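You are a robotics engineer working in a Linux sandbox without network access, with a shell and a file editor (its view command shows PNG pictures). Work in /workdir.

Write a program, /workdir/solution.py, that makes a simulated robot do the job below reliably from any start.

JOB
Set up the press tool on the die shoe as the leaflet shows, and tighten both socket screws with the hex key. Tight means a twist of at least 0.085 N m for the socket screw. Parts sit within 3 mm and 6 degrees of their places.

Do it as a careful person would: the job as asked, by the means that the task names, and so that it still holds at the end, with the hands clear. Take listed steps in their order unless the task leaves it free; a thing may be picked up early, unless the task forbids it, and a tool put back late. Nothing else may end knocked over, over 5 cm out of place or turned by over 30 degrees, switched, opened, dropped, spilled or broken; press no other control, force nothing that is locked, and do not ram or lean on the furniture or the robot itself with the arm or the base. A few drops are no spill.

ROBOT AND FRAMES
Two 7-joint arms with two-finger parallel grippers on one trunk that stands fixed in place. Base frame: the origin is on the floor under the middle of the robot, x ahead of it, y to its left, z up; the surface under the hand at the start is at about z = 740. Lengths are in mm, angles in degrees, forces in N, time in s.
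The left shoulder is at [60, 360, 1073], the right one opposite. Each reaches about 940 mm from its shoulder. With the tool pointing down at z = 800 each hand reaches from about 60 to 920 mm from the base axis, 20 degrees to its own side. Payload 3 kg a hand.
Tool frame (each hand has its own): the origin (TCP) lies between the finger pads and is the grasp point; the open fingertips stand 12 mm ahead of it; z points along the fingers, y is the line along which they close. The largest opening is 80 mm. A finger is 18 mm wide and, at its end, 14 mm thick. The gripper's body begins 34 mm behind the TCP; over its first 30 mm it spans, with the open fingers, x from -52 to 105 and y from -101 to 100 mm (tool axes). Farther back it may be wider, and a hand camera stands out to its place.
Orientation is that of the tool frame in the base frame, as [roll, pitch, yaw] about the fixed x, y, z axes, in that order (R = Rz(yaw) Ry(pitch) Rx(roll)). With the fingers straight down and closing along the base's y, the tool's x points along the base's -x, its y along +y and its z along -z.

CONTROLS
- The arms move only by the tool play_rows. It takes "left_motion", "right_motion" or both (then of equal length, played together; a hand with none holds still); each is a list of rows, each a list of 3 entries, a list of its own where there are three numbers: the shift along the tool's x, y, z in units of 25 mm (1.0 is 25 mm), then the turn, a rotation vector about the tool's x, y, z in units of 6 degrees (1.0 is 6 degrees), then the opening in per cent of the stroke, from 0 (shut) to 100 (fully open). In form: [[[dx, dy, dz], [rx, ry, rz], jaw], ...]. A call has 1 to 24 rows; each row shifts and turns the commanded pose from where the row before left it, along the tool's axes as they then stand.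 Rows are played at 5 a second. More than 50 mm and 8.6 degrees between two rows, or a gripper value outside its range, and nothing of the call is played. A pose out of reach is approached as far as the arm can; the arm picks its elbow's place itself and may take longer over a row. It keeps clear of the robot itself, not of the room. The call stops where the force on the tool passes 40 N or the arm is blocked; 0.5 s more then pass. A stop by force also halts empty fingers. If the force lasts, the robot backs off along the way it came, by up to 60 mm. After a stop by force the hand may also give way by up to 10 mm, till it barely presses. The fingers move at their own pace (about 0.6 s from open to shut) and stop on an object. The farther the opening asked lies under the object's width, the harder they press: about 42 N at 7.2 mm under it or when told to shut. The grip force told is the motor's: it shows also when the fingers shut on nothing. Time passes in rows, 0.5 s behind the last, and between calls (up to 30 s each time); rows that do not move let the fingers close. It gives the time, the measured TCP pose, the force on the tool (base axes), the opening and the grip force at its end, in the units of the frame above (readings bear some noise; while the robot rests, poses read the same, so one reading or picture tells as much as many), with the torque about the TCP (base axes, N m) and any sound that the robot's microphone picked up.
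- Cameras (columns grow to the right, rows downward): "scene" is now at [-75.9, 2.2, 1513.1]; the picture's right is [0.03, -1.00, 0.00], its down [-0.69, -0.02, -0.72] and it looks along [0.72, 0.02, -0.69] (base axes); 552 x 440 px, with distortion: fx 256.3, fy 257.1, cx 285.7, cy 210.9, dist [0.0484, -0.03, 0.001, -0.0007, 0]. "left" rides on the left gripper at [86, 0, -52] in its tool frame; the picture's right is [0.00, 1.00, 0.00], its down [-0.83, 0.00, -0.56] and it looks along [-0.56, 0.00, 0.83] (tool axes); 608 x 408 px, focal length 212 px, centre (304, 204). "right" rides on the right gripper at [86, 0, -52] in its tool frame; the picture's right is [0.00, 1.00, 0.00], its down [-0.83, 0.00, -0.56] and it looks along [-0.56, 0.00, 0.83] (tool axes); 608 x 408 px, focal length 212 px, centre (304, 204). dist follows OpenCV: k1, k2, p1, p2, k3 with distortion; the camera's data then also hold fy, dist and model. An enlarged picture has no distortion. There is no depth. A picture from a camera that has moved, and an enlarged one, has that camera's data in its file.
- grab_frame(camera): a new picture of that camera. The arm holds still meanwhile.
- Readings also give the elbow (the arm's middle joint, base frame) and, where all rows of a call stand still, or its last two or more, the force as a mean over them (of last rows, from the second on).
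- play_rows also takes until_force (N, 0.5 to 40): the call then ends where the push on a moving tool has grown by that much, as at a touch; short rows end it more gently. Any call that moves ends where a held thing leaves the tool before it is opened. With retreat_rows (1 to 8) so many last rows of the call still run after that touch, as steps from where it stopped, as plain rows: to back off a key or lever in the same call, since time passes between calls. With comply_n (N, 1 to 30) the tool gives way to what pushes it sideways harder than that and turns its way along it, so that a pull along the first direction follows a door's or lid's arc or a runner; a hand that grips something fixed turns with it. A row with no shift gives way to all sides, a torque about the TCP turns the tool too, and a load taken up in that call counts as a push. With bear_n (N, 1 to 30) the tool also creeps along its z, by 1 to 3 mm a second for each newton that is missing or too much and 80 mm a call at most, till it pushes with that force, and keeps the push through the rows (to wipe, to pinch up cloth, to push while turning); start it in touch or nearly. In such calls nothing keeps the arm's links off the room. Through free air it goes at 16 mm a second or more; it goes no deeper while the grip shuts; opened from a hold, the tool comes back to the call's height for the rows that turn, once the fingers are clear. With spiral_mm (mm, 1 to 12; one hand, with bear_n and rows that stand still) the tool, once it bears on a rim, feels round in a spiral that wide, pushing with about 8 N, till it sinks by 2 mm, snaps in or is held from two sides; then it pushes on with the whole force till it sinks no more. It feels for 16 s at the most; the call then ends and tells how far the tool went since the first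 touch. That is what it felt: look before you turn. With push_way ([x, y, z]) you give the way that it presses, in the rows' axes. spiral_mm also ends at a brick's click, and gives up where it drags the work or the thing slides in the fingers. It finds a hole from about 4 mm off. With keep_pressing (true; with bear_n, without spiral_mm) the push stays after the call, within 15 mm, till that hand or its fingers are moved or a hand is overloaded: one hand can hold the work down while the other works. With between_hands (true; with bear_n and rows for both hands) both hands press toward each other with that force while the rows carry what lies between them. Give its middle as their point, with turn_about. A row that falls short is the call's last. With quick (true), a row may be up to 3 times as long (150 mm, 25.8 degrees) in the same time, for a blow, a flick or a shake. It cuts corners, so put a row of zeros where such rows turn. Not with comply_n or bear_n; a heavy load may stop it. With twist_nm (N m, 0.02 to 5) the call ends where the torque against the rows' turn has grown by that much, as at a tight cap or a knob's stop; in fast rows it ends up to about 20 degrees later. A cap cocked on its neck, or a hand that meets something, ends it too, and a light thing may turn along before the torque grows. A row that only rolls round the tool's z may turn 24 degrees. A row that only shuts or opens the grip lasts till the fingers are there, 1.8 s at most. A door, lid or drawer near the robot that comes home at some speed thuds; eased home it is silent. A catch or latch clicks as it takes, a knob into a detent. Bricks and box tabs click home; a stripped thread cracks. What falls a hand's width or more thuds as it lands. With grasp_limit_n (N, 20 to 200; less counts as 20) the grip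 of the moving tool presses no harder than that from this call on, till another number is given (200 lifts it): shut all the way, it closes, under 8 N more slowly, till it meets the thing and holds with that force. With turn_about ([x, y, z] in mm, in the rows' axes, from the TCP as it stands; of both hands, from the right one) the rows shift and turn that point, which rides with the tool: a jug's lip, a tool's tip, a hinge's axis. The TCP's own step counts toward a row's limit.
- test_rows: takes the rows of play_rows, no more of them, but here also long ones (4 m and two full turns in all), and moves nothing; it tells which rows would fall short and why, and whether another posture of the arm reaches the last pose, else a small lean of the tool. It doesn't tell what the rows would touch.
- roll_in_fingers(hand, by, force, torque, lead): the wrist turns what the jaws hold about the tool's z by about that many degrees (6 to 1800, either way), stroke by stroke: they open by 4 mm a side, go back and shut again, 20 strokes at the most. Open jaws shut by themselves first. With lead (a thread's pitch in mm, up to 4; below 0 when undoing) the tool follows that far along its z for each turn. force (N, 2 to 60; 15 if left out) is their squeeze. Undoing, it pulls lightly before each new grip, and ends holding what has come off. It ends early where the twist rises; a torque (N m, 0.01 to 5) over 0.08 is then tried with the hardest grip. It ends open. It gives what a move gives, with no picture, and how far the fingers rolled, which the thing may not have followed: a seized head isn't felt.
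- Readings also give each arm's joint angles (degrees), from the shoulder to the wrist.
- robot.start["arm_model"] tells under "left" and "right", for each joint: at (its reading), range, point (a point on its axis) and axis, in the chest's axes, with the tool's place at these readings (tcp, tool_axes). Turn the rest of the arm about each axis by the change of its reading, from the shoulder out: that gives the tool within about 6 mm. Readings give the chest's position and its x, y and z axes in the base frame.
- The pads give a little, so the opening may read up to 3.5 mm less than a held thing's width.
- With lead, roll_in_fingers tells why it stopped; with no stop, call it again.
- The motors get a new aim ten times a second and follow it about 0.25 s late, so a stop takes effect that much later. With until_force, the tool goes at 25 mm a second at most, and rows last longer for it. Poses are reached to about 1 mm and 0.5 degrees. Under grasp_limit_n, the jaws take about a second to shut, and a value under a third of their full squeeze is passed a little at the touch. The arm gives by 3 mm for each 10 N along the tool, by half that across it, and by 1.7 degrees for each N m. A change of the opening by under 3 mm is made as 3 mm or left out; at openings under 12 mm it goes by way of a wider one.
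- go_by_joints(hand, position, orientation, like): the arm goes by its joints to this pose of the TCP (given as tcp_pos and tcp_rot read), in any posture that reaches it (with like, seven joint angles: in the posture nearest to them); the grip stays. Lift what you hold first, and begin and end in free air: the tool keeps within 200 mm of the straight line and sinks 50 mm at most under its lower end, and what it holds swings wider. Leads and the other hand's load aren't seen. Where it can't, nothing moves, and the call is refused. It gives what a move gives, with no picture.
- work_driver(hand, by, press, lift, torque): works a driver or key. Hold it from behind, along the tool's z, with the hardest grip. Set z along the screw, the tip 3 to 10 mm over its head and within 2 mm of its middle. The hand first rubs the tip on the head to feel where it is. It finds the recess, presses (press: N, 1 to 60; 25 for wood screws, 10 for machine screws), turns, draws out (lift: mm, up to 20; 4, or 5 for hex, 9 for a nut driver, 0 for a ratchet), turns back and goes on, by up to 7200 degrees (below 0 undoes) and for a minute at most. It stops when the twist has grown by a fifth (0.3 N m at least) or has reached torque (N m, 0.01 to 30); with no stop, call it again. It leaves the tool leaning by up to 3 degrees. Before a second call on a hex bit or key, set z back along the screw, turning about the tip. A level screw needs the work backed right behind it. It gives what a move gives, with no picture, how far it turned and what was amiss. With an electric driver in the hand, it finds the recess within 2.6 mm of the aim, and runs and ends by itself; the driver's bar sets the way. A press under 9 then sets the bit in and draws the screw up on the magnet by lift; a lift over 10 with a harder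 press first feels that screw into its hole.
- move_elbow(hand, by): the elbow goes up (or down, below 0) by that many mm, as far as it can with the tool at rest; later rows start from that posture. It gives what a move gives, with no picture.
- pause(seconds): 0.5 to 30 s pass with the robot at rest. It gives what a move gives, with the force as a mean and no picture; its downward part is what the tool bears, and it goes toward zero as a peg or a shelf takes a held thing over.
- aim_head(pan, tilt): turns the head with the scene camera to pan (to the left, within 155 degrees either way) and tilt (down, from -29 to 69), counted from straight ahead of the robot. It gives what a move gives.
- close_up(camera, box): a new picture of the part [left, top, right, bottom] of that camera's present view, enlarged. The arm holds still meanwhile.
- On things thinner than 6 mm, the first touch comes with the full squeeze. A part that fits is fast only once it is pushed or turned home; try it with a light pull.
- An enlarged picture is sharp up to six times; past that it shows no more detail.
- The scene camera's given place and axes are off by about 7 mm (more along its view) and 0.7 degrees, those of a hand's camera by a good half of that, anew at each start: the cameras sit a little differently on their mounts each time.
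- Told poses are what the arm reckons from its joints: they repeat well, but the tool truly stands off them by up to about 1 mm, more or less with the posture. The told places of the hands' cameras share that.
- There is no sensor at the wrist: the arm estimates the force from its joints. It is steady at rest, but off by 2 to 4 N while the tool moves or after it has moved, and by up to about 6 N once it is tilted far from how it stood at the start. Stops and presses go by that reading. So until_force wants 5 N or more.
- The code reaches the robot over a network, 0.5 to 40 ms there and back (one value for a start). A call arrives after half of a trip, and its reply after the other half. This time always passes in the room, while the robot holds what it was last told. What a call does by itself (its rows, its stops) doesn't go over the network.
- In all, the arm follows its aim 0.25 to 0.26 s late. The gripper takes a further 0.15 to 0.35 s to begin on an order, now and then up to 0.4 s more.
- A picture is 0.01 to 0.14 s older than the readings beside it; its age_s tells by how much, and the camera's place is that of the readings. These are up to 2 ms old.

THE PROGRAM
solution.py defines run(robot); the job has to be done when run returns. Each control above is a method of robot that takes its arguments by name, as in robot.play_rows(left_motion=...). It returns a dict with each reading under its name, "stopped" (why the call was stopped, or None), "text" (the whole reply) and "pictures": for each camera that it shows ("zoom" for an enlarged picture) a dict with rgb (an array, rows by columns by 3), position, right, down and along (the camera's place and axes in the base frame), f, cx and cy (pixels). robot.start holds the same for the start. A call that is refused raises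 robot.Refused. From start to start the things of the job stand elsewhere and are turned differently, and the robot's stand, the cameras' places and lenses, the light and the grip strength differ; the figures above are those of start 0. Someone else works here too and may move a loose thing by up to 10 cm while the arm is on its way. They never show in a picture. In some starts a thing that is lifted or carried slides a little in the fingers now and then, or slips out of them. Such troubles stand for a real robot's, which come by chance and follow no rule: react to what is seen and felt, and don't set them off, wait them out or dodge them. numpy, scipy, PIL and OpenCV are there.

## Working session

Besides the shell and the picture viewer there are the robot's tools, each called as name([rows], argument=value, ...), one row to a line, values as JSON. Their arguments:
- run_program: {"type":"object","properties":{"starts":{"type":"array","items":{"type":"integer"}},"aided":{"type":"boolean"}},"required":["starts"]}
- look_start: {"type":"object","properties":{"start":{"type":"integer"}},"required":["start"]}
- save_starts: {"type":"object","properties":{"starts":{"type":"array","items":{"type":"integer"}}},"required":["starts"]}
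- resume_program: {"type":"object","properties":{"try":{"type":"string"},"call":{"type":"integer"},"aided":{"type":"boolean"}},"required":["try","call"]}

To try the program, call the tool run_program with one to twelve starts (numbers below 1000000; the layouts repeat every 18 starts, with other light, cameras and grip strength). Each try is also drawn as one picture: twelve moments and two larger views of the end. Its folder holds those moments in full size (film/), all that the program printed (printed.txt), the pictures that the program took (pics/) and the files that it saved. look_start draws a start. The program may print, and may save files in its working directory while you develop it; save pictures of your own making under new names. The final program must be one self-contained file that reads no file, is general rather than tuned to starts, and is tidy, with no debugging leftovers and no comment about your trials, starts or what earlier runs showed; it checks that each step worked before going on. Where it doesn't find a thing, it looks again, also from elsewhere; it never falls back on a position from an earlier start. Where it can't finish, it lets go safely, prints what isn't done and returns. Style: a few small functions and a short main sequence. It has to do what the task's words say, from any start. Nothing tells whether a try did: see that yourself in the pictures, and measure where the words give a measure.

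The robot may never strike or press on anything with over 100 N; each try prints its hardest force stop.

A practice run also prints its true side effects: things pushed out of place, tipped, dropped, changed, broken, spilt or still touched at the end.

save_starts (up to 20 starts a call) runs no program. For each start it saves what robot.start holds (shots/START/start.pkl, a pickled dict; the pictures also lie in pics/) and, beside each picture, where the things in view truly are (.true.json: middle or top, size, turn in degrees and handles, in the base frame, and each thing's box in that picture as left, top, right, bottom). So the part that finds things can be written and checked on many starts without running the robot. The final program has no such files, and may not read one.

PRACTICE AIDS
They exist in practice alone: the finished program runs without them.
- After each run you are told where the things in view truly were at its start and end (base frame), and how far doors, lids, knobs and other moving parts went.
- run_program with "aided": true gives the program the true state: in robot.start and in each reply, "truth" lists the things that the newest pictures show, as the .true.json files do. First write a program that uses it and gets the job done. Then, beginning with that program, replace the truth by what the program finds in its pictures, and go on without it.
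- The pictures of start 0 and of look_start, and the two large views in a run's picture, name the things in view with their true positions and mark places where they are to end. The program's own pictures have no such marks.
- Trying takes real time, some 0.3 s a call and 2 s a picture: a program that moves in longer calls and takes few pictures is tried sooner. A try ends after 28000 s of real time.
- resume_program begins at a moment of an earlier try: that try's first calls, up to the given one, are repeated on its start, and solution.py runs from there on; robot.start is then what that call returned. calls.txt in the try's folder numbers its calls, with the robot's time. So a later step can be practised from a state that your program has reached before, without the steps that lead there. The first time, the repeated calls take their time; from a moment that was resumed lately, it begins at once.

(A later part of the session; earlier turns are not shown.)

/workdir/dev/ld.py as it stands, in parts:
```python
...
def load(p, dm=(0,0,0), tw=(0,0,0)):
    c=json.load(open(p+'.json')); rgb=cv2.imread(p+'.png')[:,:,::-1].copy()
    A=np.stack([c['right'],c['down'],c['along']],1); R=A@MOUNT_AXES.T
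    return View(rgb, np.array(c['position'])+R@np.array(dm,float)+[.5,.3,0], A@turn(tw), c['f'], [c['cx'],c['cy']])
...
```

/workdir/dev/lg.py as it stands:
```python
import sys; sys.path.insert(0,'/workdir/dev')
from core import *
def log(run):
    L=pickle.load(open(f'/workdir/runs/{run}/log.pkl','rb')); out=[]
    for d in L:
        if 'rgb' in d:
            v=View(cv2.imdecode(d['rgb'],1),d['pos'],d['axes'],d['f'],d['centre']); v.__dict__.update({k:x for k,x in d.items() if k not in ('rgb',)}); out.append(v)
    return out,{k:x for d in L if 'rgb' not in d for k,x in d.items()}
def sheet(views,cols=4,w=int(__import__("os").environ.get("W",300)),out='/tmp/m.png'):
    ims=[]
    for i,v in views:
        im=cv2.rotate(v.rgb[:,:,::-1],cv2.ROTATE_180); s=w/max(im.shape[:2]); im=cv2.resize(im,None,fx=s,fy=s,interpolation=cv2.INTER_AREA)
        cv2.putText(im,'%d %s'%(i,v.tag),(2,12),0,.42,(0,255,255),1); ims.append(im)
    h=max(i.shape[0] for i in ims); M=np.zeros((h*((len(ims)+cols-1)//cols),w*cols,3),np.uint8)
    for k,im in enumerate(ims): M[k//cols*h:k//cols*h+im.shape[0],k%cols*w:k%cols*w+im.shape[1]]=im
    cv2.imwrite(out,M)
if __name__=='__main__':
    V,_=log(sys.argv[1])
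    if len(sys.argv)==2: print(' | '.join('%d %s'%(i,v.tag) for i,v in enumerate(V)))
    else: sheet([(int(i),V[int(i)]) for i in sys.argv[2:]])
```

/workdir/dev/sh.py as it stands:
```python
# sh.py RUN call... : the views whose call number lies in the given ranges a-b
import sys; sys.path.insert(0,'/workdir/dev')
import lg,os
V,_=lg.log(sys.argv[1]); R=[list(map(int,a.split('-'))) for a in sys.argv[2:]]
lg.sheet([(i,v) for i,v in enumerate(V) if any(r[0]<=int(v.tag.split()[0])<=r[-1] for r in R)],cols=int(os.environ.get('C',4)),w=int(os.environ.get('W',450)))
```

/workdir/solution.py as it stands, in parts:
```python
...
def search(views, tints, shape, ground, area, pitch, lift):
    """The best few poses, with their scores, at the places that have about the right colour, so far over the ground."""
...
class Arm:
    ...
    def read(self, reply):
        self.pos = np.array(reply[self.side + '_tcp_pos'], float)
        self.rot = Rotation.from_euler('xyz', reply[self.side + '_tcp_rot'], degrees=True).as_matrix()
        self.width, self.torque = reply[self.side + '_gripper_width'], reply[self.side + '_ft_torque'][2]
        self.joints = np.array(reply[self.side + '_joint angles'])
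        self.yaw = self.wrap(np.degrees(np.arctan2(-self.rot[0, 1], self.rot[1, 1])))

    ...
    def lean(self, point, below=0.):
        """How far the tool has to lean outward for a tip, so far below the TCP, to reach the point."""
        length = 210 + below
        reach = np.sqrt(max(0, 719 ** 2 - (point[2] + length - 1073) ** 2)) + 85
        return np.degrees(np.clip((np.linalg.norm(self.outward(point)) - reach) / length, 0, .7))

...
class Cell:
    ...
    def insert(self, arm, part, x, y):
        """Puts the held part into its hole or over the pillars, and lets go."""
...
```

```bash
cd /workdir; for r in 048_start107 048_start110; do awk '/^== .*socket screw/{p=1} p' runs/$r/log.txt | grep -v " q \|carry\|grasps" | sed -e 's/  */ /g' | cut -c1-150 | head -24; echo; done; grep -h "placed" runs/048_start1{08,11}/log.txt | tail -0; for r in 048_start108 048_start111 039_start2 039_start7 044_start17; do awk '/^== .*socket screw/{p=1} /^== .*\(\)/{p=0} p' runs/$r/log.txt | grep "placed\|press" | sed -e 's/  */ /g' | tr '\n' '|'; echo; done
```

```text
== 610 t 1020.8 ('socket screw', 0, 41)
 617 inspect [ 739.42 -262.23 764.88 0. 90. ] [('gauge pin', [738.7, -261.4, 760.9, 0.0, 90.0], 0.23), ('socket screw', [738.8, -262.6, 765.7, 0.0, 90
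 617 grasp right [ 738.83 -262.55 785.67] 145 23.7
 619 short 0.2
 625 TRUE in hand shank plate [ 1.1 -40.9 40.6] 1 w 8.8
 627 TRUE in hand shank plate [41.2 0.5 40.3] 1 w 8.8
 627 in hand [ 0. 0.34 35.13] [-0. 0. 35.13] [ 0. 90.] 0.42
 627 hole [ 0.11 0.57 -0.06] 0.50
 630 tap [0. 0.] [-0.13 -0.39 -9.53]
 631 end [ -0.01 -0.29 -16.04] 1.4
 637 placed [ 1.06 -3.41 -5.04 0. 0. ] 0.21
 645 survey [717.78 109.7 791. ] [([739.0, -207.0, 765.0, 0.0, 90.0], 0.46)] 2
 645 TRUTH {(739.0, -208.0, 766.0, -90.0, 0)}
 651 inspect [ 739.17 -207.21 764.95 0. 90. ] [('gauge pin', [739.3, -207.2, 762.1, 0.0, 90.0], 0.28), ('socket screw', [739.2, -207.0, 765.2, 0.0, 90
 651 grasp right [ 739.18 -206.99 785.24] 90 23.7
 653 short -0.0
 659 TRUE in hand socket screw [ 0.5 0.9 19.1] 6 w 9.1
 661 TRUE in hand socket screw [-0.4 0.2 18.6] 4 w 9.1
 661 in hand [ 0. 0.43 35.06] [-0. 0. 35.06] [ 0. 90.] 0.42
 661 hole [ 0.43 0.19 -0.73] 0.28
 664 tap [0. 0.] [ 0.61 0.42 -2.53]
 667 TRUE in hand socket screw [-2. -0.1 17.6] 12 w 8.8
 669 TRUE in hand socket screw [-1.2 0.3 17.3] 11 w 8.8
 669 in hand [-4.55 0.04 32.53] [ 0. 0. 32.53] [ 0. 90.] 0.73

== 532 t 855.9 ('socket screw', 0, 41)
 540 inspect [ 738.58 -312.76 764.49 0. 90. ] [('gauge pin', [737.9, -311.8, 762.4, 0.0, 90.0], 0.31), ('socket screw', [737.7, -312.0, 766.2, 0.0, 90
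 540 grasp right [ 737.75 -312.02 786.25] 145 23.7
 542 short -0.3
 548 TRUE in hand shank plate [ -1.5 -40. 41.7] 0 w 8.7
 550 TRUE in hand shank plate [40.4 -2.3 41.5] 0 w 8.7
 550 in hand [ 0. -0.12 34.65] [-0. -0. 34.65] [ 0. 90.] 0.56
 550 hole [ 1.2 -0.17 -0.09] 0.59
 553 tap [0. 0.] [ 0.17 0.46 -8.77]
 554 end [ 0.17 0.72 -15.67] 1.7
 560 placed [ 4.19 -1.76 -0.54 0. 0. ] 0.28
 569 survey [716.96 61.5 791. ] [([738.0, -258.0, 765.0, 0.0, 90.0], 0.44), ([743.0, 60.0, 855.0, 176.0, -68.0], 0.23)] 3
 569 TRUTH {(739.0, -258.0, 766.0, -90.0, 0)}
 576 inspect [742.71 59.77 855.37 175.63 -67.71] [('socket screw', [744.8, 59.6, 857.3, 171.8, -67.5], 0.27)]
 576 grasp left [747.47 59.18 866.72] 351.79701610009784 13.700000000000003
 579 short 0.7
socket screw: the fingers did not get the socket screw; looking again
 588 placed [ 3.29 -0.84 0.38 0. 0. ] 0.26
 590 unwind [ 86.3 15.1 -102.5 127.9 17.5 56.8 -71.7]
 592 unwound [-10.8 -4.5 -2.7 126.6 0.3 58.1 -59. ]
 602 survey [716.96 59.7 791. ] [([738.0, -258.0, 765.0, 0.0, 90.0], 0.44), ([742.0, 61.0, 853.0, -9.0, 66.0], 0.26)] 3
 602 TRUTH {(739.0, -258.0, 766.0, -90.0, 0)}
 608 inspect [742.02 60.6 852.67 -9.16 66.45] [('socket screw', [747.2, 52.6, 842.7, 124.3, 5.2], 0.09)]
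 616 inspect [ 738.11 -257.51 764.52 0. 90. ] [('gauge pin', [737.8, -256.4, 761.7, 0.0, 90.0], 0.28), ('socket screw', [738.0, -256.6, 765.6, 0.0, 90

 1218 placed [-0.93 -0.67 -0.6 0. 0. ] 0.38| 1244 placed [-1.01 0.62 -1.42 0. 0. ] 0.40|
 567 placed [ 0.31 0.15 -1.69 0. 0. ] 0.43| 656 placed [ 0.02 0.37 -1.2 0. 0. ] 0.41|
 813 placed [-1.06 -1.41 -1.09 0. 0. ] 0.37| 838 placed [ 0.18 -1.52 -1.74 0. 0. ] 0.38|
 557 placed [ 0.55 0.11 -1.66 0. 0. ] 0.53| 581 placed [ 0.52 -0.05 -1.28 0. 0. ] 0.52|
 1130 placed [-1.62 2.25 0.15 0. 0. ] 0.34| 1224 placed [ 0.3 0.58 -1.62 0. 0. ] 0.51|
```

```bash
cd /workdir; python3 dev/sh.py 048_start107 632-637; cp /tmp/m.png /tmp/m1.png; python3 dev/sh.py 048_start110 555-560; python3 - <<'EOF'
import cv2,numpy as np
a,b=cv2.imread('/tmp/m1.png'),cv2.imread('/tmp/m.png'); h=min(a.shape[0],b.shape[0])
cv2.imwrite('/tmp/m.png',np.hstack([a[:h,:900],b[:h,:900]]))
EOF
```

```text
(no output)
```

View /tmp/m.png

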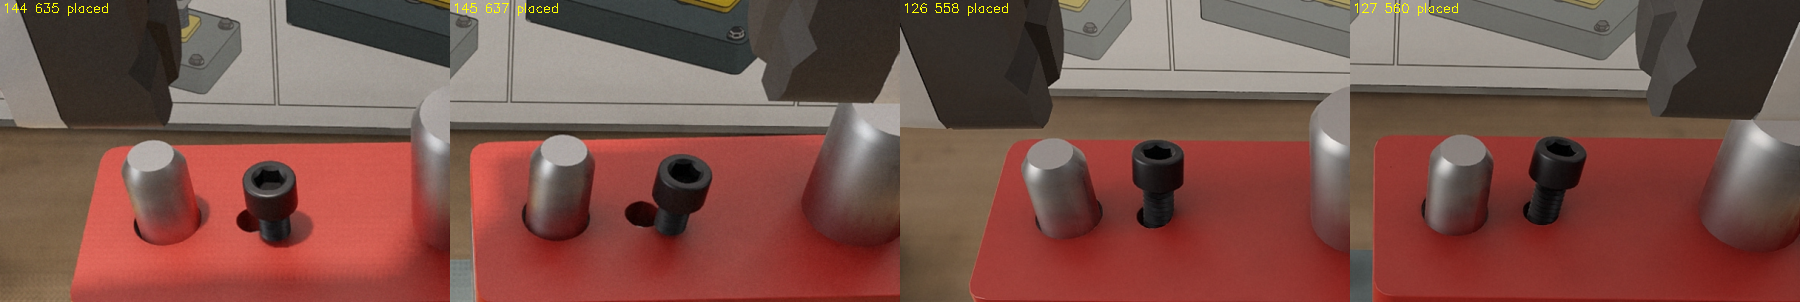

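```bash
cd /workdir; cat > /tmp/s2.py <<'EOF'
import sys,re,glob; sys.path.insert(0,'/workdir'); sys.path.insert(0,'/workdir/dev')
import solution as S, lg, numpy as np
for f in sorted(glob.glob('runs/0[234]*/log.txt')):
    if f<'runs/028': continue
    L=open(f).read()
    if "('socket screw', 0" not in L: continue
    run=f.split('/')[1]; V,ex=lg.log(run); L=L[L.index("('socket screw', 0"):]; L=L.split(' ()\n')[0]
    for m in re.finditer(r"(\d+) end \[([^\]]*)\] ([-\d.]+)",L):
        c=int(m[1]); pre=[v for v in V if int(v.tag.split()[0])<c][-1]; post=[v for v in V if int(v.tag.split()[0])>c][:2]
        raw=lg.pickle.load(open(f'runs/{run}/log.pkl','rb'))[V.index(pre)] if 0 else None
        R=pre.tR; lean=np.degrees(R[:2,2]); p=re.search(r"placed \[([^\]]*)\] ([-\d.]+)",L[m.end():])
        T=[t for v in post for t in v.truth if t['name']=='socket screw' and t['centre'][2]>800 and np.linalg.norm(t['centre'][:2]-pre.tp[:2])<15]
        h=[t['tilt'] for t in pre.truth if t['name']=='socket screw' and np.linalg.norm(t['centre']-pre.tp)<30]
        print(run[:3],run[9:],c,'lean',lean.round(1),'held',h,'end',np.array(m[2].split(),float).round(1),m[3],'placed',p and np.array(p[1].split(),float)[:3].round(1),p and p[2],T and (T[0]['centre'][2],T[0]['tilt']))
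EOF
python3 /tmp/s2.py | sed 's/  */ /g'
```

```text
039 2 807 lean [-0.1 0. ] held [] end [ 0.2 0.1 -17.2] -0.1 placed [-1.1 -1.4 -1.1] 0.37 []
039 2 832 lean [ 0.2 -0.1] held [0] end [ 0.4 -0.1 -17.7] -0.6 placed [ 0.2 -1.5 -1.7] 0.38 (836.0, 0)
039 7 551 lean [-0. -0.3] held [] end [ -0. 0.6 -16.8] 0.8 placed [ 0.6 0.1 -1.7] 0.53 []
039 7 575 lean [ 0.2 -0.3] held [0] end [ 0. -0.8 -16.5] 1.3 placed [ 0.5 -0. -1.3] 0.52 (836.0, 0)
043 17 1459 lean [4.2 3.2] held [7] end [ 0. -0.2 -16. ] 1.3 placed [-1.5 -2.2 -1.3] 0.09 (830.0, 5)
043 17 1511 lean [4.4 3.1] held [7] end [ 0.9 1.8 -5.7] 11.8 placed [-0.5 0.2 -0. ] 0.16 []
043 17 1622 lean [4.4 3.1] held [7] end [ 0. -0.4 -16.6] 0.4 placed [-1.3 -0.9 -0.3] 0.07 (830.0, 4)
044 17 1218 lean [-0.1 0.2] held [0] end [ 0.8 0.3 -17.3] 0.3 placed [ 0.3 0.6 -1.6] 0.51 (836.0, 0)
046 19 1708 lean [-0. 0.2] held [] end [ 0.7 0.6 -18.4] -0.3 placed [ 1. 1. -1.3] 0.46 []
046 22 1778 lean [0. 0.1] held [0] end [ -0.2 -0.2 -18.6] -1.1 placed [ 0.5 0.5 -2.1] 0.50 (836.0, 0)
046 22 1925 lean [-0.4 0.2] held [1] end [ 1. -0.2 -16.4] 0.9 placed [4. 0.7 0.4] 0.30 (838.0, 15)
048 107 631 lean [4. 3.] held [] end [ -0. -0.3 -16. ] 1.4 placed [ 1.1 -3.4 -5. ] 0.21 []
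048 107 698 lean [4.2 3. ] held [11] end [ 0.6 0.2 -5.6] 11.9 placed [-2.6 -3.4 -0.7] 0.39 (843.0, 84)
048 107 780 lean [0.3 0.1] held [1] end [-1. -0.8 -9. ] 8.5 placed [-2.4 -4.7 5.8] 0.15 (838.0, 15)
048 108 1211 lean [-0.2 0.1] held [] end [ 0.4 -0.7 -16.7] 2.0 placed [-0.9 -0.7 -0.6] 0.38 []
048 108 1238 lean [-0.4 0. ] held [1] end [ -0.3 0.8 -16. ] 0.5 placed [-1. 0.6 -1.4] 0.40 (836.0, 0)
048 110 554 lean [-0.3 0.1] held [] end [ 0.2 0.7 -15.7] 1.7 placed [ 4.2 -1.8 -0.5] 0.28 []
048 110 648 lean [-0.3 -0.3] held [1] end [ -0.8 0.1 -13.8] 3.7 placed [-3.3 -2. 17.5] 0.34 (854.0, 0)
048 111 561 lean [ 0.1 -0.3] held [0] end [ 0.4 -0.4 -17.3] 0.8 placed [ 0.3 0.2 -1.7] 0.43 (836.0, 0)
048 111 650 lean [-0.1 0.1] held [2] end [ 0.2 0.2 -17.8] -0.3 placed [ 0. 0.4 -1.2] 0.41 (836.0, 0)
```

```bash
cd /workdir; wc -l dev/p1_eye.py dev/p2_arm.py dev/p3_job.py; cat dev/p3_job.py
```

```text
  311 dev/p1_eye.py
  199 dev/p2_arm.py
  584 dev/p3_job.py
 1094 total


# ---- The job

class Thing(namedtuple('Thing', 'part pose score')):
    """A part as it was last seen."""

    @property
    def upright(self):
        return self.pose[4] == 90

    @property
    def lying(self):
        return self.part is FALLEN_KEY or self.part.shape.round and not self.upright

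    @property
    def top(self):
        return self.pose[:3] + UP * (self.part.shape.width if self.lying else self.part.shape.height) / 2

    @property
    def blocks(self):
        length, width = self.part.shape[:2]
        shank = [(*self.top + 25 * UP, 0, 22, 22)] if self.part is SHANK_PLATE else []
        return [(*self.top, self.pose[3], width if self.upright else length, width)] + shank

    @property
    def neck(self):
        """How far from its middle toward its foot a lying part is taken, so that its top stays free for the other hand."""
        return 42 if self.part is FALLEN_KEY else max(0, self.part.hold + 11 - self.part.shape.length / 2)


def headings(arm, part):
    """The yaws from which the hand looks at a part's guide. At the last one it puts the part in, clear of the leaflet."""
    turns = [45, 0] if part is PIN else [0] if part is SHANK_PLATE else [0, 90] if part.hole else [90]
    return arm.shoe[3] - 90 - arm.sign * np.array(turns)


class Cell:
    """The two arms, the loose things that they know of, and what is built so far."""

    def __init__(self, robot):
        self.left, self.right = self.arms = Arm(robot, 'left'), Arm(robot, 'right')
        self.busy, self.lost, self.first_views = self.right, None, {}
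        self.things, self.built, self.mirages, self.emptied = [], [], [], []

    def other(self, arm):
        return self.left if arm is self.right else self.right

    def park(self, arm):
        home = np.array([560., 480. * arm.sign, 1030.])
        if np.linalg.norm(arm.pos - home) > 20:
            arm.travel(home, -45 * arm.sign, CLEAR + 60)

    def use(self, arm):
        """Makes room for this arm."""
        self.busy = arm
        self.park(self.other(arm))
        arm.unwind()
        return arm

    def ground(self, things=(), fixed=FIXED):
        blocks = [(*self.busy.site(x, y, 0)[:2], top, self.busy.shoe[3], *size) for x, y, top, *size in fixed]
        return Ground(sum((thing.blocks for thing in [*self.built, *things] if thing.score > SURE and not thing.lying), blocks))

    def obstacles(self):
        return self.ground(self.things, FIXED + LEAFLET)

    def find_shoe(self):
        for x, y in (540, 0), (560, -200), (560, 180), (400, 0):
            self.use(self.right).travel(np.array([x, y, 1050.]), 0)
            shoe, match = fit([self.right.look()], SHOE, [x + 100, y, SHOE_TOP, 90, 0], [200, 220, 0, 10, 0], .8)
            note('shoe', shoe, match)
            if match > SURE:
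                break
        else:
            raise Failure('the die shoe is not in sight')
        for arm in self.arms:
            self.use(arm).travel(shoe[:3] + [-20, 0, 200], 0)
            calibrate(arm, shoe)
        for y in 240, 0, -235:
            self.first_views[self.right.shoe[1] + y] = self.survey(self.right.site(-38, y, 0))

    def buried(self, thing):
        """Whether a lying part would reach into the shoe or a board, whose edges can look like one."""
        across = turn([0, 0, thing.pose[3]])[:, 1] * min(3.5, thing.part.shape.width / 2 - 2.5)
        return thing.lying and self.ground().at(thing.pose[:3] + np.array([across, -across])).max() > thing.top[2] and abs(thing.pose[4]) < 15

    def remember(self, things):
        """Notes the things that show best, unless another one is there, or a plate's hole, or the leaflet."""
        for thing in sorted(things, key=lambda thing: -thing.score):
            x, y = thing.pose[:2] - self.right.shoe[:2]
            if x > 115 - 25 * (y > -135) or thing.upright and thing.top[2] < self.ground(self.things).at(thing.pose) + 4:
                continue
            others = self.things + self.built + self.mirages[:-1]
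            if all(np.linalg.norm((t.pose - thing.pose)[:2 if thing.upright else 3]) > 10 for t in others):
                self.things.append(thing)

    def fallen(self, views, part, ground, area):
        """Where the part may have come to rest: aslant in a hole, or where the first pictures showed no such thing."""
        found = [hit for pitch in {0, 90 * part.shape.round} for hit in search(views, part.tints, part.shape, ground, area, pitch, 0)]
        found = [(pose, match) for pose, match in found if match > .12 + fit_lying(
            self.first_views[min(self.first_views, key=lambda y: abs(y - pose[1]))], part.shape, pose, [1, 1, 2, 1, 2], .4)[1]]
        if part is HANDLE:
            keys = [Thing(FALLEN_KEY, *fit_lying(views, FALLEN_KEY.shape, np.r_[pose[:3], pose[3] + 90, 0], [2, 2, 2, 3, 35])) for pose, _ in found]
            keys += [Thing(HANDLE, *fit(views, part.shape, np.r_[screw.top + 87 * UP, 90, 0], [18, 18, 5, 90, 10], .4)) for screw in self.built[-2:]]
            return [key._replace(score=.6 * key.score) for key in keys]    # the plates' edges half fit its plain outline
        for mouth in [self.right.site(*PLAN[len(self.built)][1:], part.mouth)] * bool(part.hole) + self.emptied[:2]:
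            if (abs(mouth[:2] - area[0]) < area[1]).all():
                found.append(fit_leaning(views, part.shape, mouth - 2 * UP))
        return [Thing(part, *hit) for hit in found]

    def survey(self, centre, missing=None):
        """Looks at the place from four sides and notes what stands there, and where a missing part may have fallen."""
        arm = self.use(self.left if centre[1] > self.right.shoe[1] + 80 else self.right)
        centre, half, views = np.r_[min(centre[0], arm.shoe[0] - 20), centre[1], BOARD + 25], np.array([180, 140, 10]), []
        arm.jaw = 80.
        for yaw in np.array([90, 0, -90, -180]) * arm.sign:
            arm.travel(centre + turn([0, 0, yaw]) @ [-25, 0, 200], yaw)
            views.append(arm.look(centre, half))
        self.things = [thing for thing in self.things if (abs(thing.pose[:2] - centre[:2]) > half[:2] - 5).any()]
        ground, area = self.ground(), (centre[:2], half[:2])
        lifts = {part: -part.sunk for part, _, _ in PLAN[len(self.built):]} | {HANDLE: 66}
        least = {missing: LIKELY, HANDLE: 1.5 * SURE}
        things = [Thing(part, pose, match) for part, lift in lifts.items() for pose, match in search(
            views, part.tints, above(part.shape, -lift), ground, area, 90 * part.shape.round, lift) if match > least.get(part, SURE)]
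        if missing:
            ground = self.ground(self.things + [thing for thing in things if thing.part.tints != missing.tints])
            things += [thing for thing in self.fallen(views, missing, ground, area) if thing.score > LIKELY]
        self.remember(things)
        note('survey', centre, missing and [(t.pose.round().tolist(), round(float(t.score), 2)) for t in self.things if t.part.name == missing.name], len(self.things))
        return views

    def candidates(self, part):
        """The things that may be such a part: the known one or those where one was lost, then everywhere, twice over."""
        racks = [(-38, y) for y in ((240, 0, -235) if part in PLATES else (-235, 0, 240))]
        places = racks + [(-180, -130), (-180, 130), (-180, -390), (-80, 60), (-80, -200), (-80, 300)]
        first, self.lost = self.lost, None
        for i, centre in enumerate([first] + [self.right.site(x, y, 0) for x, y in places]):
            if i > 6:
                self.mirages = []
            if centre is not None:
                self.survey(centre, part)
            things = [thing for thing in self.things if thing.part.name == part.name]
            things.sort(key=lambda thing: -thing.score - (thing.lying and thing.score > SURE)
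                        - (first is not None and np.linalg.norm(thing.pose[:2] - first[:2]) < 50))
            yield from things[:1 if centre is None else 4]

    def ways(self, arm, thing):
        """The ways to close the fingers on a thing from above: TCP, yaw, the width between them, and how much it is liked."""
        part, (length, width), axis = thing.part, thing.part.shape[:2], axis_of(thing.pose)
        tcp, ground = thing.top + UP * (12 - part.hold), self.ground(self.things)
        if thing.upright:
            yield from ((tcp, yaw, width, -abs(arm.wrap(yaw) + 90 * arm.sign) / 100) for yaw in range(0, 360, 5))
        elif part is SHANK_PLATE:
            yield from ((thing.top + 21 * UP, yaw, 20, -abs(arm.wrap(yaw)) / 100) for yaw in thing.pose[3] + np.array([90, -90]))
        elif not thing.lying:
            for yaw in thing.pose[3] + np.array([0, 180]):
                yield tcp + 5 * (part in PLATES) * down(yaw)[:, 0], yaw, width, -abs(arm.wrap(yaw) + 45 * arm.sign) / 100
        else:
            backs = [thing.neck, 70] if part is FALLEN_KEY else [thing.neck] + [-40, 40] * (part is PILLAR)
            backs += [np.sign(axis[2]) * (8 - length / 2)] if abs(axis[2]) > .25 else []
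            for back, angle, side in product(backs, ANGLES, (0, -1, 1)):
                yaw, sin, cos = thing.pose[3] + angle, abs(np.sin(np.radians(angle))), abs(np.cos(np.radians(angle)))
                tcp = thing.pose[:3] - axis * back * (cos > .5) + side * max(3, (12.5 if cos > .5 else 10.5) - width / 2) * down(yaw)[:, 0]
                tcp[2] = np.clip(ground.at(tcp) + 12.7, tcp[2] + 3, tcp[2] + 9)
                span = min(length * sin + width * cos, (22 * sin + width) / cos)
                if span < 66 and length * sin * cos < 30 and thing.pose[2] + abs(axis[2]) * length / 2 < tcp[2] + 30:
                    yield tcp, yaw, span, -3 * (angle > 0) - 2 * (back != thing.neck) - 2 * abs(side) - 4 * sin - 8 * sin * cos

    def grasps(self, arm, thing):
        """The ways (TCP, yaw, opening) to take the thing, those with the most room for the hand first."""
        points, rated = self.obstacles().around(thing.pose, (150, 150), 2).reshape(-1, 3), []
        for (tcp, yaw, width, liking), spare in product(self.ways(arm, thing), (14, 8, 4)):
            gap = room(points, tcp, yaw, width + spare) if arm.turns_to(yaw) else -np.inf
            if gap > (-60 if thing.part in PLATES else -20):
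                rated.append((min(gap, 2) * 8 + min(gap, 6) + spare / 4 + liking, tcp, yaw, width + spare))
        note('grasps', [round(r[0]) for r in sorted(rated, key=lambda grasp: -grasp[0])[:3]])
        return [grasp[1:] for grasp in sorted(rated, key=lambda grasp: -grasp[0])]

    def inspect(self, arm, thing, yaw, height):
        """Looks at the thing from two places, steeply if it lies, and returns it as it is seen now."""
        shape, views = thing.part.shape, []
        half = abs(axis_of(thing.pose)) * shape.length / 2 + shape.width / 2 + 9
        beside = -55 * np.sign(down(yaw)[0, 1] + .01)
        for offset in ((-40, 45, 0), (-40, -45, 0)) if thing.lying else ((0, beside, 0), (0, 0, 0)):
            spot = thing.pose[:3] + down(yaw) @ offset
            arm.travel(np.r_[spot[:2], max(arm.clear(spot), height)], yaw)
            if not any(offset) and height < arm.pos[2] - 3:
                arm.lower(np.r_[spot[:2], height], 8)
            views.append(arm.look(thing.pose[:3], half))
        if not thing.upright:
            seen = [Thing(thing.part, *fit_lying(views, shape, thing.pose, [4, 4, 4, 35 if thing.part is HANDLE else 6, 7]))]
            if thing.lying:
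                rest = np.r_[thing.pose[:2], self.ground().at(thing.pose) + shape.width / 2 - shape.slope / 5, seen[0].pose[3], shape.slope]
                flat = Thing(thing.part, *fit_lying(views, shape, rest, [7, 7, 0, 90 if shape.length < 31 else 6, 0]))
                seen = [flat] if flat.score > seen[0].score - .08 else seen
        else:
            seen = [Thing(part, *fit(views, above(part.shape, part.sunk), np.r_[thing.top - UP * part.shape.height / 2, 0, 90], [5, 5, 4, 0, 0]))
                    for part in ([PIN, SCREW] if thing.part in (PIN, SCREW) and thing.top[2] < CLEAR else [thing.part])]
        note('inspect', thing.pose, [(t.part.name, t.pose.round(1).tolist(), round(float(t.score), 2)) for t in seen])
        best = max(seen, key=lambda thing: thing.score)
        still_there = score(views[1:], above(best.part.shape, best.part.sunk * best.upright), best.pose[None], .3)[0] > .1
        return best._replace(score=best.score * (still_there and not self.buried(best)))

    def drag(self, arm, thing):
        """Draws a thing that leaves the fingers no room to a freer place, with the shut fingertips; a round one lengthwise."""
        ground, (length, width), heading = self.obstacles(), thing.part.shape[:2], thing.pose[3]
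        points = ground.around(thing.pose, (300, 300), 3).reshape(-1, 3)
        body = thing.pose[:3] + np.mgrid[-1:1:9j, -1:1:3j, :1].reshape(3, -1).T * [length / 2 - 2, width / 2 - 3, 0] @ down(heading).T

        def merit(shift):
            spot = np.r_[(thing.pose[:3] + shift)[:2], ground.at(body + shift).max() + thing.top[2] - thing.pose[2]]
            near = points[(abs(points - spot) < 160).all(1)]
            space = max([room(near, tcp, yaw, span + 10) for tcp, yaw, span, _ in self.ways(arm, thing._replace(pose=np.r_[spot, heading, 0]))] + [-30])
            blocked = (ground.at(np.linspace(body, body + shift, 12)) > thing.pose[2]).mean()
            return 2 * min(4, space) - 2000 * blocked - np.linalg.norm(shift) / 30 - np.linalg.norm(spot - arm.site(-130, 0, 0)) / 20

        angles = heading + np.array([0, 180] if thing.part is PILLAR else [0, 25, -25, 180, 155, 205] if thing.lying else range(0, 360, 30))
        shifts = [way * turn([0, 0, angle])[:, 0] for way in (20, 45, 70, 100, 140) for angle in angles]
        shift = max((shift for shift in shifts if arm.reaches(thing.top + shift) and thing.pose[0] + shift[0] > arm.shoe[0] - 190), key=merit, default=0 * UP)
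        grips = [(thing.top + 12 * UP + side * down(yaw)[:, 0], yaw) for yaw in (heading + 90, heading - 90) for side in (0, -4, 4, -7, 7) if arm.turns_to(yaw)]
        spot, yaw = max(grips, key=lambda grip: min(3, *(room(points, grip[0] + share * shift, grip[1], 0) for share in (0, .5, 1))))
        note('drag', shift, spot, yaw)
        arm.jaw = 0.
        arm.travel(np.r_[spot[:2], arm.clear(spot)], yaw)
        arm.lower(spot - 7 * UP, 5)
        arm.play(arm.rows(arm.point + shift, arm.yaw, 0, 6), bear_n=7)
        arm.rise(CLEAR + 20)

    def take(self, arm, thing, grasps):
        """Lowers the open hand round the thing, in another way if it meets something, and grips."""
        height, tried = arm.pos[2], []
        for tcp, yaw, opening in grasps:
            if len(tried) > 3 or any(np.linalg.norm(tcp - t) < 1 and opening > o - 8 for t, o in tried):
                continue
            note('grasp', arm.side, tcp, yaw, opening)
            tried.append((tcp, opening))
< truncated lines 243-314 >
...R + 20)

    def hand_over(self, giver, thing):
        """Turns a part that was lying upright and lets the other hand take it by its top."""
        taker, part, yaw = self.other(giver), thing.part, -90 * giver.sign
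        tilt = np.degrees(np.arccos(-axis_of(thing.pose) @ giver.rot[:, 2]))
        spot = giver.site(-150, 0, max(160, 112 - giver.tip[0]))
        self.carry(giver, spot, yaw, 5)
        giver.tip = giver.tip - [0, 0, part.shape.width / 2]
        giver.move(spot, yaw)
        giver.move(spot, yaw, tilt)
        taker.unwind()
        thing, heading = (Thing(HANDLE, np.r_[spot, 0, 0], 1.), 0) if part is FALLEN_KEY else (Thing(part, np.r_[spot, 0, 90], 1.), -yaw)
        taker.jaw = thing.part.shape.width + 14
        taker.travel(thing.top + [0, -80 * giver.sign, 90], heading, CLEAR + 150)
        seen = self.inspect(taker, thing, heading, thing.top[2] + 65)
        if seen.score < .2:
            raise Trouble(f'the {part.name} does not show in the {giver.side} hand')
        heading += ((seen.pose[3] + 90) % 180 - 90) * (part is FALLEN_KEY)
        thing = thing._replace(pose=np.r_[seen.top - UP * thing.part.shape.height / 2, seen.pose[3:]])
        self.take(taker, thing, [(thing.top + UP * (12 - part.hold), heading, taker.jaw)])
        giver.grip(part.shape.width + 14)
        giver.move(giver.point - 90 * giver.rot[:, 2], yaw, tilt)
        giver.move(giver.point + [0, 130 * giver.sign, 60], yaw)
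        return self.use(taker)

    def fetch(self, part, takers):
        """Returns one of the takers (the arms that can put it in, each with its lean) once it holds the part upright."""
        for _ in range(5):
            arm, thing = self.pick(part, takers)
            if arm in takers and not thing.lying and (part not in PLATES or abs(thing.pose[4]) < 5):
                return arm
            if thing.lying and axis_of(thing.pose) @ arm.rot[:, 0] < -.975 and arm.tip[0] < 2 - thing.neck and self.other(arm) in takers:
                return self.hand_over(arm, thing)
            self.set_down(arm, thing)
        raise Trouble(f'no arm got hold of the {part.name}')

    def sight(self, arm, part, mouth, touched):
        """Looks at the held part and its hole from two sides. Corrects the tip for sliding; returns where the hole is."""
        shape, shots = part.shape, []
        for heading in headings(arm, part):
            arm.move(mouth + 16 * UP, heading)
            half = [12, 12, shape.length / 2 + 18] if shape.round else [30, 80, 10]
            shots.append((arm.look(arm.point + UP * (shape.height / 2 - 10 * shape.round), np.array(half)), arm.rot))
        guess = np.r_[down() @ arm.tip + UP * shape.height / 2, 0, 90 * shape.round]
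        foot = shape._replace(edges=shape.edges[shape.edges[:, 0] < 20 - shape.length / 2])
        pose, match = fit(arm.in_hand(shots[-1][0]), *((foot, guess, [7 * touched, 1, 0, 0, 0]) if shape.round else (shape, guess, [9, 1, 4, 1, 9])))
        note('in hand', down() @ (pose[:3] - UP * shape.height / 2), arm.tip, pose[3:], '%.2f' % match)
        if match > (SURE if shape.round else .42) and part is not SHANK_PLATE:
            arm.tip = down() @ (pose[:3] - UP * shape.height / 2) * [1, 0, 1]
        if not part.hole:
            return mouth
        views = [View(v.rgb, v.pos - np.clip(pose[1], -.6, .6) * rot[:, 1], v.axes, v.f, v.centre) for v, rot in shots]
        hole, match = fit(views, ring(part.hole), np.r_[mouth, 0, 0], [2, 2, 1.5, 0, 0])
        note('hole', hole[:3] - mouth, '%.2f' % match)
        return hole[:3] if match > .4 and np.linalg.norm(hole[:3] - mouth) < 4 else mouth

    def feel(self, arm, part, aim, taps):
        """Taps round the aim, and tells whether the foot of the held part has sunk into its guide."""
        level = aim[2]
        for tap in taps * (1 if part.hole else 2):
            for height, force in (9, 10), (3, 8), (-9, 5):
                arm.lower(aim + arm.rot @ [*tap, 0] + height * UP, force, 3)
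            if part in BUTTONS:
                arm.stay(6, bear_n=13, comply_n=2)
            note('tap', tap, arm.point - aim)
            if arm.point[2] < level - (3 if part in BUTTONS else 5):
                return True
            level = np.clip(arm.point[2], level, aim[2] + 2)
        return False

    def insert(self, arm, part, x, y):
        """Puts the held part into its hole or over the pillars, and lets go."""
        mouth, end = arm.site(x, y, part.mouth), arm.site(x, y, part.foot + (8 if part is SPRING else -1))[2]
        self.carry(arm, mouth, headings(arm, part)[0])
        for attempt in range(3):
            aim = self.sight(arm, part, mouth, attempt > 0)
            if self.feel(arm, part, aim, TAPS if attempt else TAPS[:1]):
                break
            arm.tip = arm.tip + UP * max(arm.point[2] - aim[2], 0 if part in BUTTONS else -5)
            arm.rise(mouth[2] + 16, 8)
        else:
            raise Trouble(f'the {part.name} does not go in')
        if arm.lower([*arm.point[:2], end], step=4) > 2 and part is not SPRING:
            arm.stay(8, bear_n=17 if part.foot < 0 else 6, comply_n=2)
        note('end', arm.point - aim, '%.1f' % (arm.point[2] - end))
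        arm.grip(arm.width + 12)
        arm.rise(CLEAR + 20)

    def placed(self, arm, part, x, y):
        """The part as it is seen in its guide, or None."""
        shape, views, way = part.shape, [], part.mouth - part.foot
        guess = np.r_[arm.site(x, y, part.foot + shape.height / 2 + way / 2), arm.shoe[3], 90 * shape.round]
        top, hidden = Thing(part, guess, 0).top, way if part.hole else 0
        shown = shape.height - hidden
        arm.jaw = 60.
        for aside in -35, 35:
            arm.travel(np.r_[top[:2] + [-50, aside], max(CLEAR, top[2] + 60)], 0)
            views.append(arm.look(top - UP * shown / 2, np.r_[(16, 16) if shape.round else (30, 78), (shown + way) / 2 + 6]))
        spans = [2, 2, way / 2 + (10 if part is SCREW else 3)] + ([0, 0] if shape.round else [1, 6])
        thing = Thing(part, *fit(views, above(shape, hidden) if shape.round else shape, guess, spans))
        note('placed', thing.pose - guess + [0, 0, way / 2, 0, 0], '%.2f' % thing.score)
        there = thing.score > SURE and np.linalg.norm(thing.pose[:2] - guess[:2]) < 3 + (part is SCREW) and thing.pose[2] > guess[2] - spans[2]
        return thing._replace(score=1.) if there else None

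    def press(self, arm, thing):
        """Pushes the part home with the shut fingertips."""
        arm.jaw = 0.
        arm.travel(np.r_[thing.top[:2], max(CLEAR, thing.top[2] + 45)], headings(arm, thing.part)[-1])
        arm.lower(thing.top + 6 * UP, step=4)
        for force in (12, 22, 30) if thing.part in BUTTONS else (10,):
            arm.stay(7, bear_n=force, comply_n=2)
        note('press', arm.pos - thing.top - 12.3 * UP)
        arm.stay(3, bear_n=1)
        arm.rise(CLEAR + 20)

    def seated(self, arm, part, x, y):
        """The part once it sits at its place, or None if it isn't there. One that stands proud is pushed home."""
        for allowed in 1.5, 1.5, 2.5:
            thing = self.placed(self.use(arm), part, x, y)
            if thing is None:
                return None
            slant = 0 if thing.upright else 40 * abs(axis_of(thing.pose)[2]) - .5
            proud = thing.top[2] - arm.site(x, y, part.foot + part.shape.height)[2]
            if proud < -3.5:    # a screw has dropped past the start of its thread
                self.take(arm, thing, self.grasps(arm, thing))
                self.insert(arm, part, x, y)
            elif proud + slant > allowed:
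                self.press(arm, thing)
            else:
                return thing
        raise Failure(f'the {part.name} does not go home')

    def let_go(self):
        """Puts down whatever the hands hold and lifts them clear. Notes where to look for it."""
        self.lost = self.busy.pos
        for arm in self.other(self.busy), self.busy:
            with suppress(Trouble):
                if arm.held:
                    arm.travel(arm.site(-135, 40 * arm.sign, CLEAR - SHOE_TOP), arm.yaw)
                    arm.lower(np.r_[arm.point[:2], BENCH - 3], 5)
                    self.lost = arm.point
            with suppress(Trouble):
                if arm.jaw == 0:
                    arm.grip(min(80, arm.width + 12))
                    arm.rise(arm.pos[2] + 30)
                arm.rise(CLEAR + 20)

    @contextmanager
    def attempt(self, part):
        """Lets go safely if what is tried with the part goes wrong."""
        try:
            yield
        except Trouble as trouble:
            print(f'{part.name}: {trouble}; looking again')
            self.let_go()

    def install(self, part, x, y):
        leans = {arm: arm.lean(arm.site(x, y, part.mouth), part.shape.height) for arm in self.arms}
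        takers = {arm: lean for arm, lean in leans.items() if lean <= max(min(leans.values()), 8 if part is SCREW else 2.5)}
        self.mirages, self.emptied, near = [], [], False
        for _ in range(16):
            with self.attempt(part):
                try:
                    self.insert(self.fetch(part, takers), part, x, y)
                    self.lost = self.busy.pos
                finally:
                    near |= np.linalg.norm((self.busy.pos - self.busy.site(x, y, 0))[:2]) < 30
            with self.attempt(part):
                thing = near and self.seated(self.busy if self.busy in takers else self.other(self.busy), part, x, y)
                if thing:
                    self.things = [t for t in self.things if np.linalg.norm(t.top - thing.top) > 10]
                    self.built, self.lost = self.built + [thing], None
                    return
        raise Failure(f'the {part.name} could not be fitted')

    def find_tip(self, arm):
        """Measures where the key's tip hangs; it can swing and slide between the pads. Returns the picture."""
        view = arm.look(arm.pos + arm.rot @ [0, 0, 52], np.array([30, 30, 58]))
        pose, match = fit(arm.in_hand(view), KEY_TIP, np.r_[down() @ arm.tip, 0, 90], [9, 2, 5, 0, 0])
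        note('tip', down() @ pose[:3], '%.2f' % match)
        if match > .5:
            arm.tip = down() @ pose[:3]
        return view

    def draw_out(self, arm, height):
        """Lifts the key out of a socket. It binds while it is twisted, so it is eased back into its play first."""
        for spin in -5, -3, 7, -10:
            arm.play([(-UP / 2, spin / 2 * UP)] * 2 + [(0 * UP, 0 * UP)])
            if arm.play(arm.rows(np.r_[arm.point[:2], height], arm.yaw, 0, 4), until_force=9):
                return
            note('binds', arm.point, arm.torque)
        raise Trouble('the key sticks in the screw')

    def take_key(self, arm, heads):
        """Grips the key. If it has dropped into a socket, sets it upright there and draws it out."""
        self.fetch(HANDLE, {arm: 0}).tip[2] += 87
        for head in heads:
            if np.linalg.norm(arm.point - head) < 25:
                arm.move([*head[:2], arm.point[2]], step=3)
                self.draw_out(arm, head[2] + 19)

    def stroke(self, arm, head):
        """Sets the key into the screw head and turns it by up to four flats. Returns the head's place and whether it resisted."""
        out = arm.outward(head)
        start = np.degrees(np.arctan2(out[1], out[0])) + 170
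        if abs(arm.point[:2] - arm.shoe[:2]).max() > 60:
            self.carry(arm, head, start)
        arm.travel(head + 17 * UP, start, head[2] + 17 if np.linalg.norm(arm.point[:2] - head[:2]) < 9 else SHOE_TOP + 105)
        pose, match = fit([self.find_tip(arm)], above(SCREW.shape, 24.5), np.r_[head - 15 * UP, 0, 90], [2, 2, 0, 0, 0])
        note('head', pose[:2] - head[:2], '%.2f' % match)
        head = pose[:3] + 15 * UP if match > SURE else head
        arm.move(head + 6 * UP)
        arm.lower(head - 10 * UP, 5, 3)
        if abs(arm.tip[0]) > 1:
            arm.play(arm.rows(arm.point, arm.yaw - 61, 0, 9), bear_n=5, twist_nm=.3)
            arm.tip[0] = 0
            arm.play(arm.rows(np.r_[head[:2], arm.point[2]], arm.yaw, 0, 1))
        resisted = not arm.play([(0 * UP, 12.3 * UP)] * round((arm.yaw - start + 246) / 12.3), bear_n=5, twist_nm=.3)
        note('stroke', '%.1f>%.1f' % (head[2] - SHOE_TOP - SOCKET, arm.point[2] - SHOE_TOP), arm.point[:2] - head[:2], resisted, '%.0f' % (start - arm.yaw), arm.torque, arm.width)
        depth = head[2] - arm.point[2]
        self.draw_out(arm, head[2] + 19)
        return head - UP * max(0, depth - SOCKET), resisted and depth > SOCKET - 2

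    def put_back(self, arm, home, yaw):
        """Stands the key in its holder again."""
        self.carry(arm, home, yaw)
        arm.move(home + 16 * UP)
        hole, match = fit([self.find_tip(arm)], ring(HANDLE.hole), np.r_[home, 0, 0], [2.5, 2.5, 0, 0, 0])
        note('holder', hole[:3] - home, match)
        if not self.feel(arm, HANDLE, hole[:3] if match > SURE else home, TAPS):
            raise Trouble('it does not go into its holder')
        arm.lower([*arm.point[:2], home[2] - 22], step=4)
        note('key back', arm.point - home)
        arm.grip(34)
        arm.rise(CLEAR + 60)

    def tighten(self):
        """Runs both screws down by turns, so that the shank plate stays level, and puts the key back."""
        arm, key = self.right, next(self.candidates(HANDLE), None)
        if key is None:
            raise Failure('the hex key is not in sight')
        heads, stops, i = [thing.top for thing in self.built if thing.part is SCREW], [0, 0], 1
        for _ in range(60):
            try:
                if not arm.held:
                    self.take_key(arm, heads)
                if min(stops) >= 2:
                    return self.put_back(arm, np.r_[key.pose[:2], BOARD], (key.pose[3] + 45) % 180 - 45)
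                heads[i], resisted = self.stroke(arm, heads[i])
                stops[i] = (stops[i] + 1) * resisted
                if stops[1 - i] <= stops[i] and (resisted or heads[i][2] < heads[1 - i][2] - 1.2):
                    i = 1 - i
            except Trouble as trouble:
                print(f'hex key: {trouble}; trying again')
                if not arm.held:
                    self.let_go()
        raise Failure('the screws did not get tight' if min(stops) < 2 else 'the hex key is not back in its holder')


def run(robot):
    cell = Cell(robot)
    try:
        cell.find_shoe()
        for step in PLAN:
            cell.install(*step)
        cell.tighten()
        if not cell.seated(cell.right, SHANK_PLATE, 0, 0):
            raise Failure('the shank plate no longer shows at its place')
        print('The press tool is set up and both screws are tight.')
    except (Failure, Trouble, robot.Refused) as trouble:
        print(f'Not finished, {trouble}. Not fitted: {[part.name for part, _, _ in PLAN[len(cell.built):]]}; screws not tight.')
        cell.let_go()
    for arm in cell.arms:
        with suppress(Trouble):
            cell.park(arm)
```

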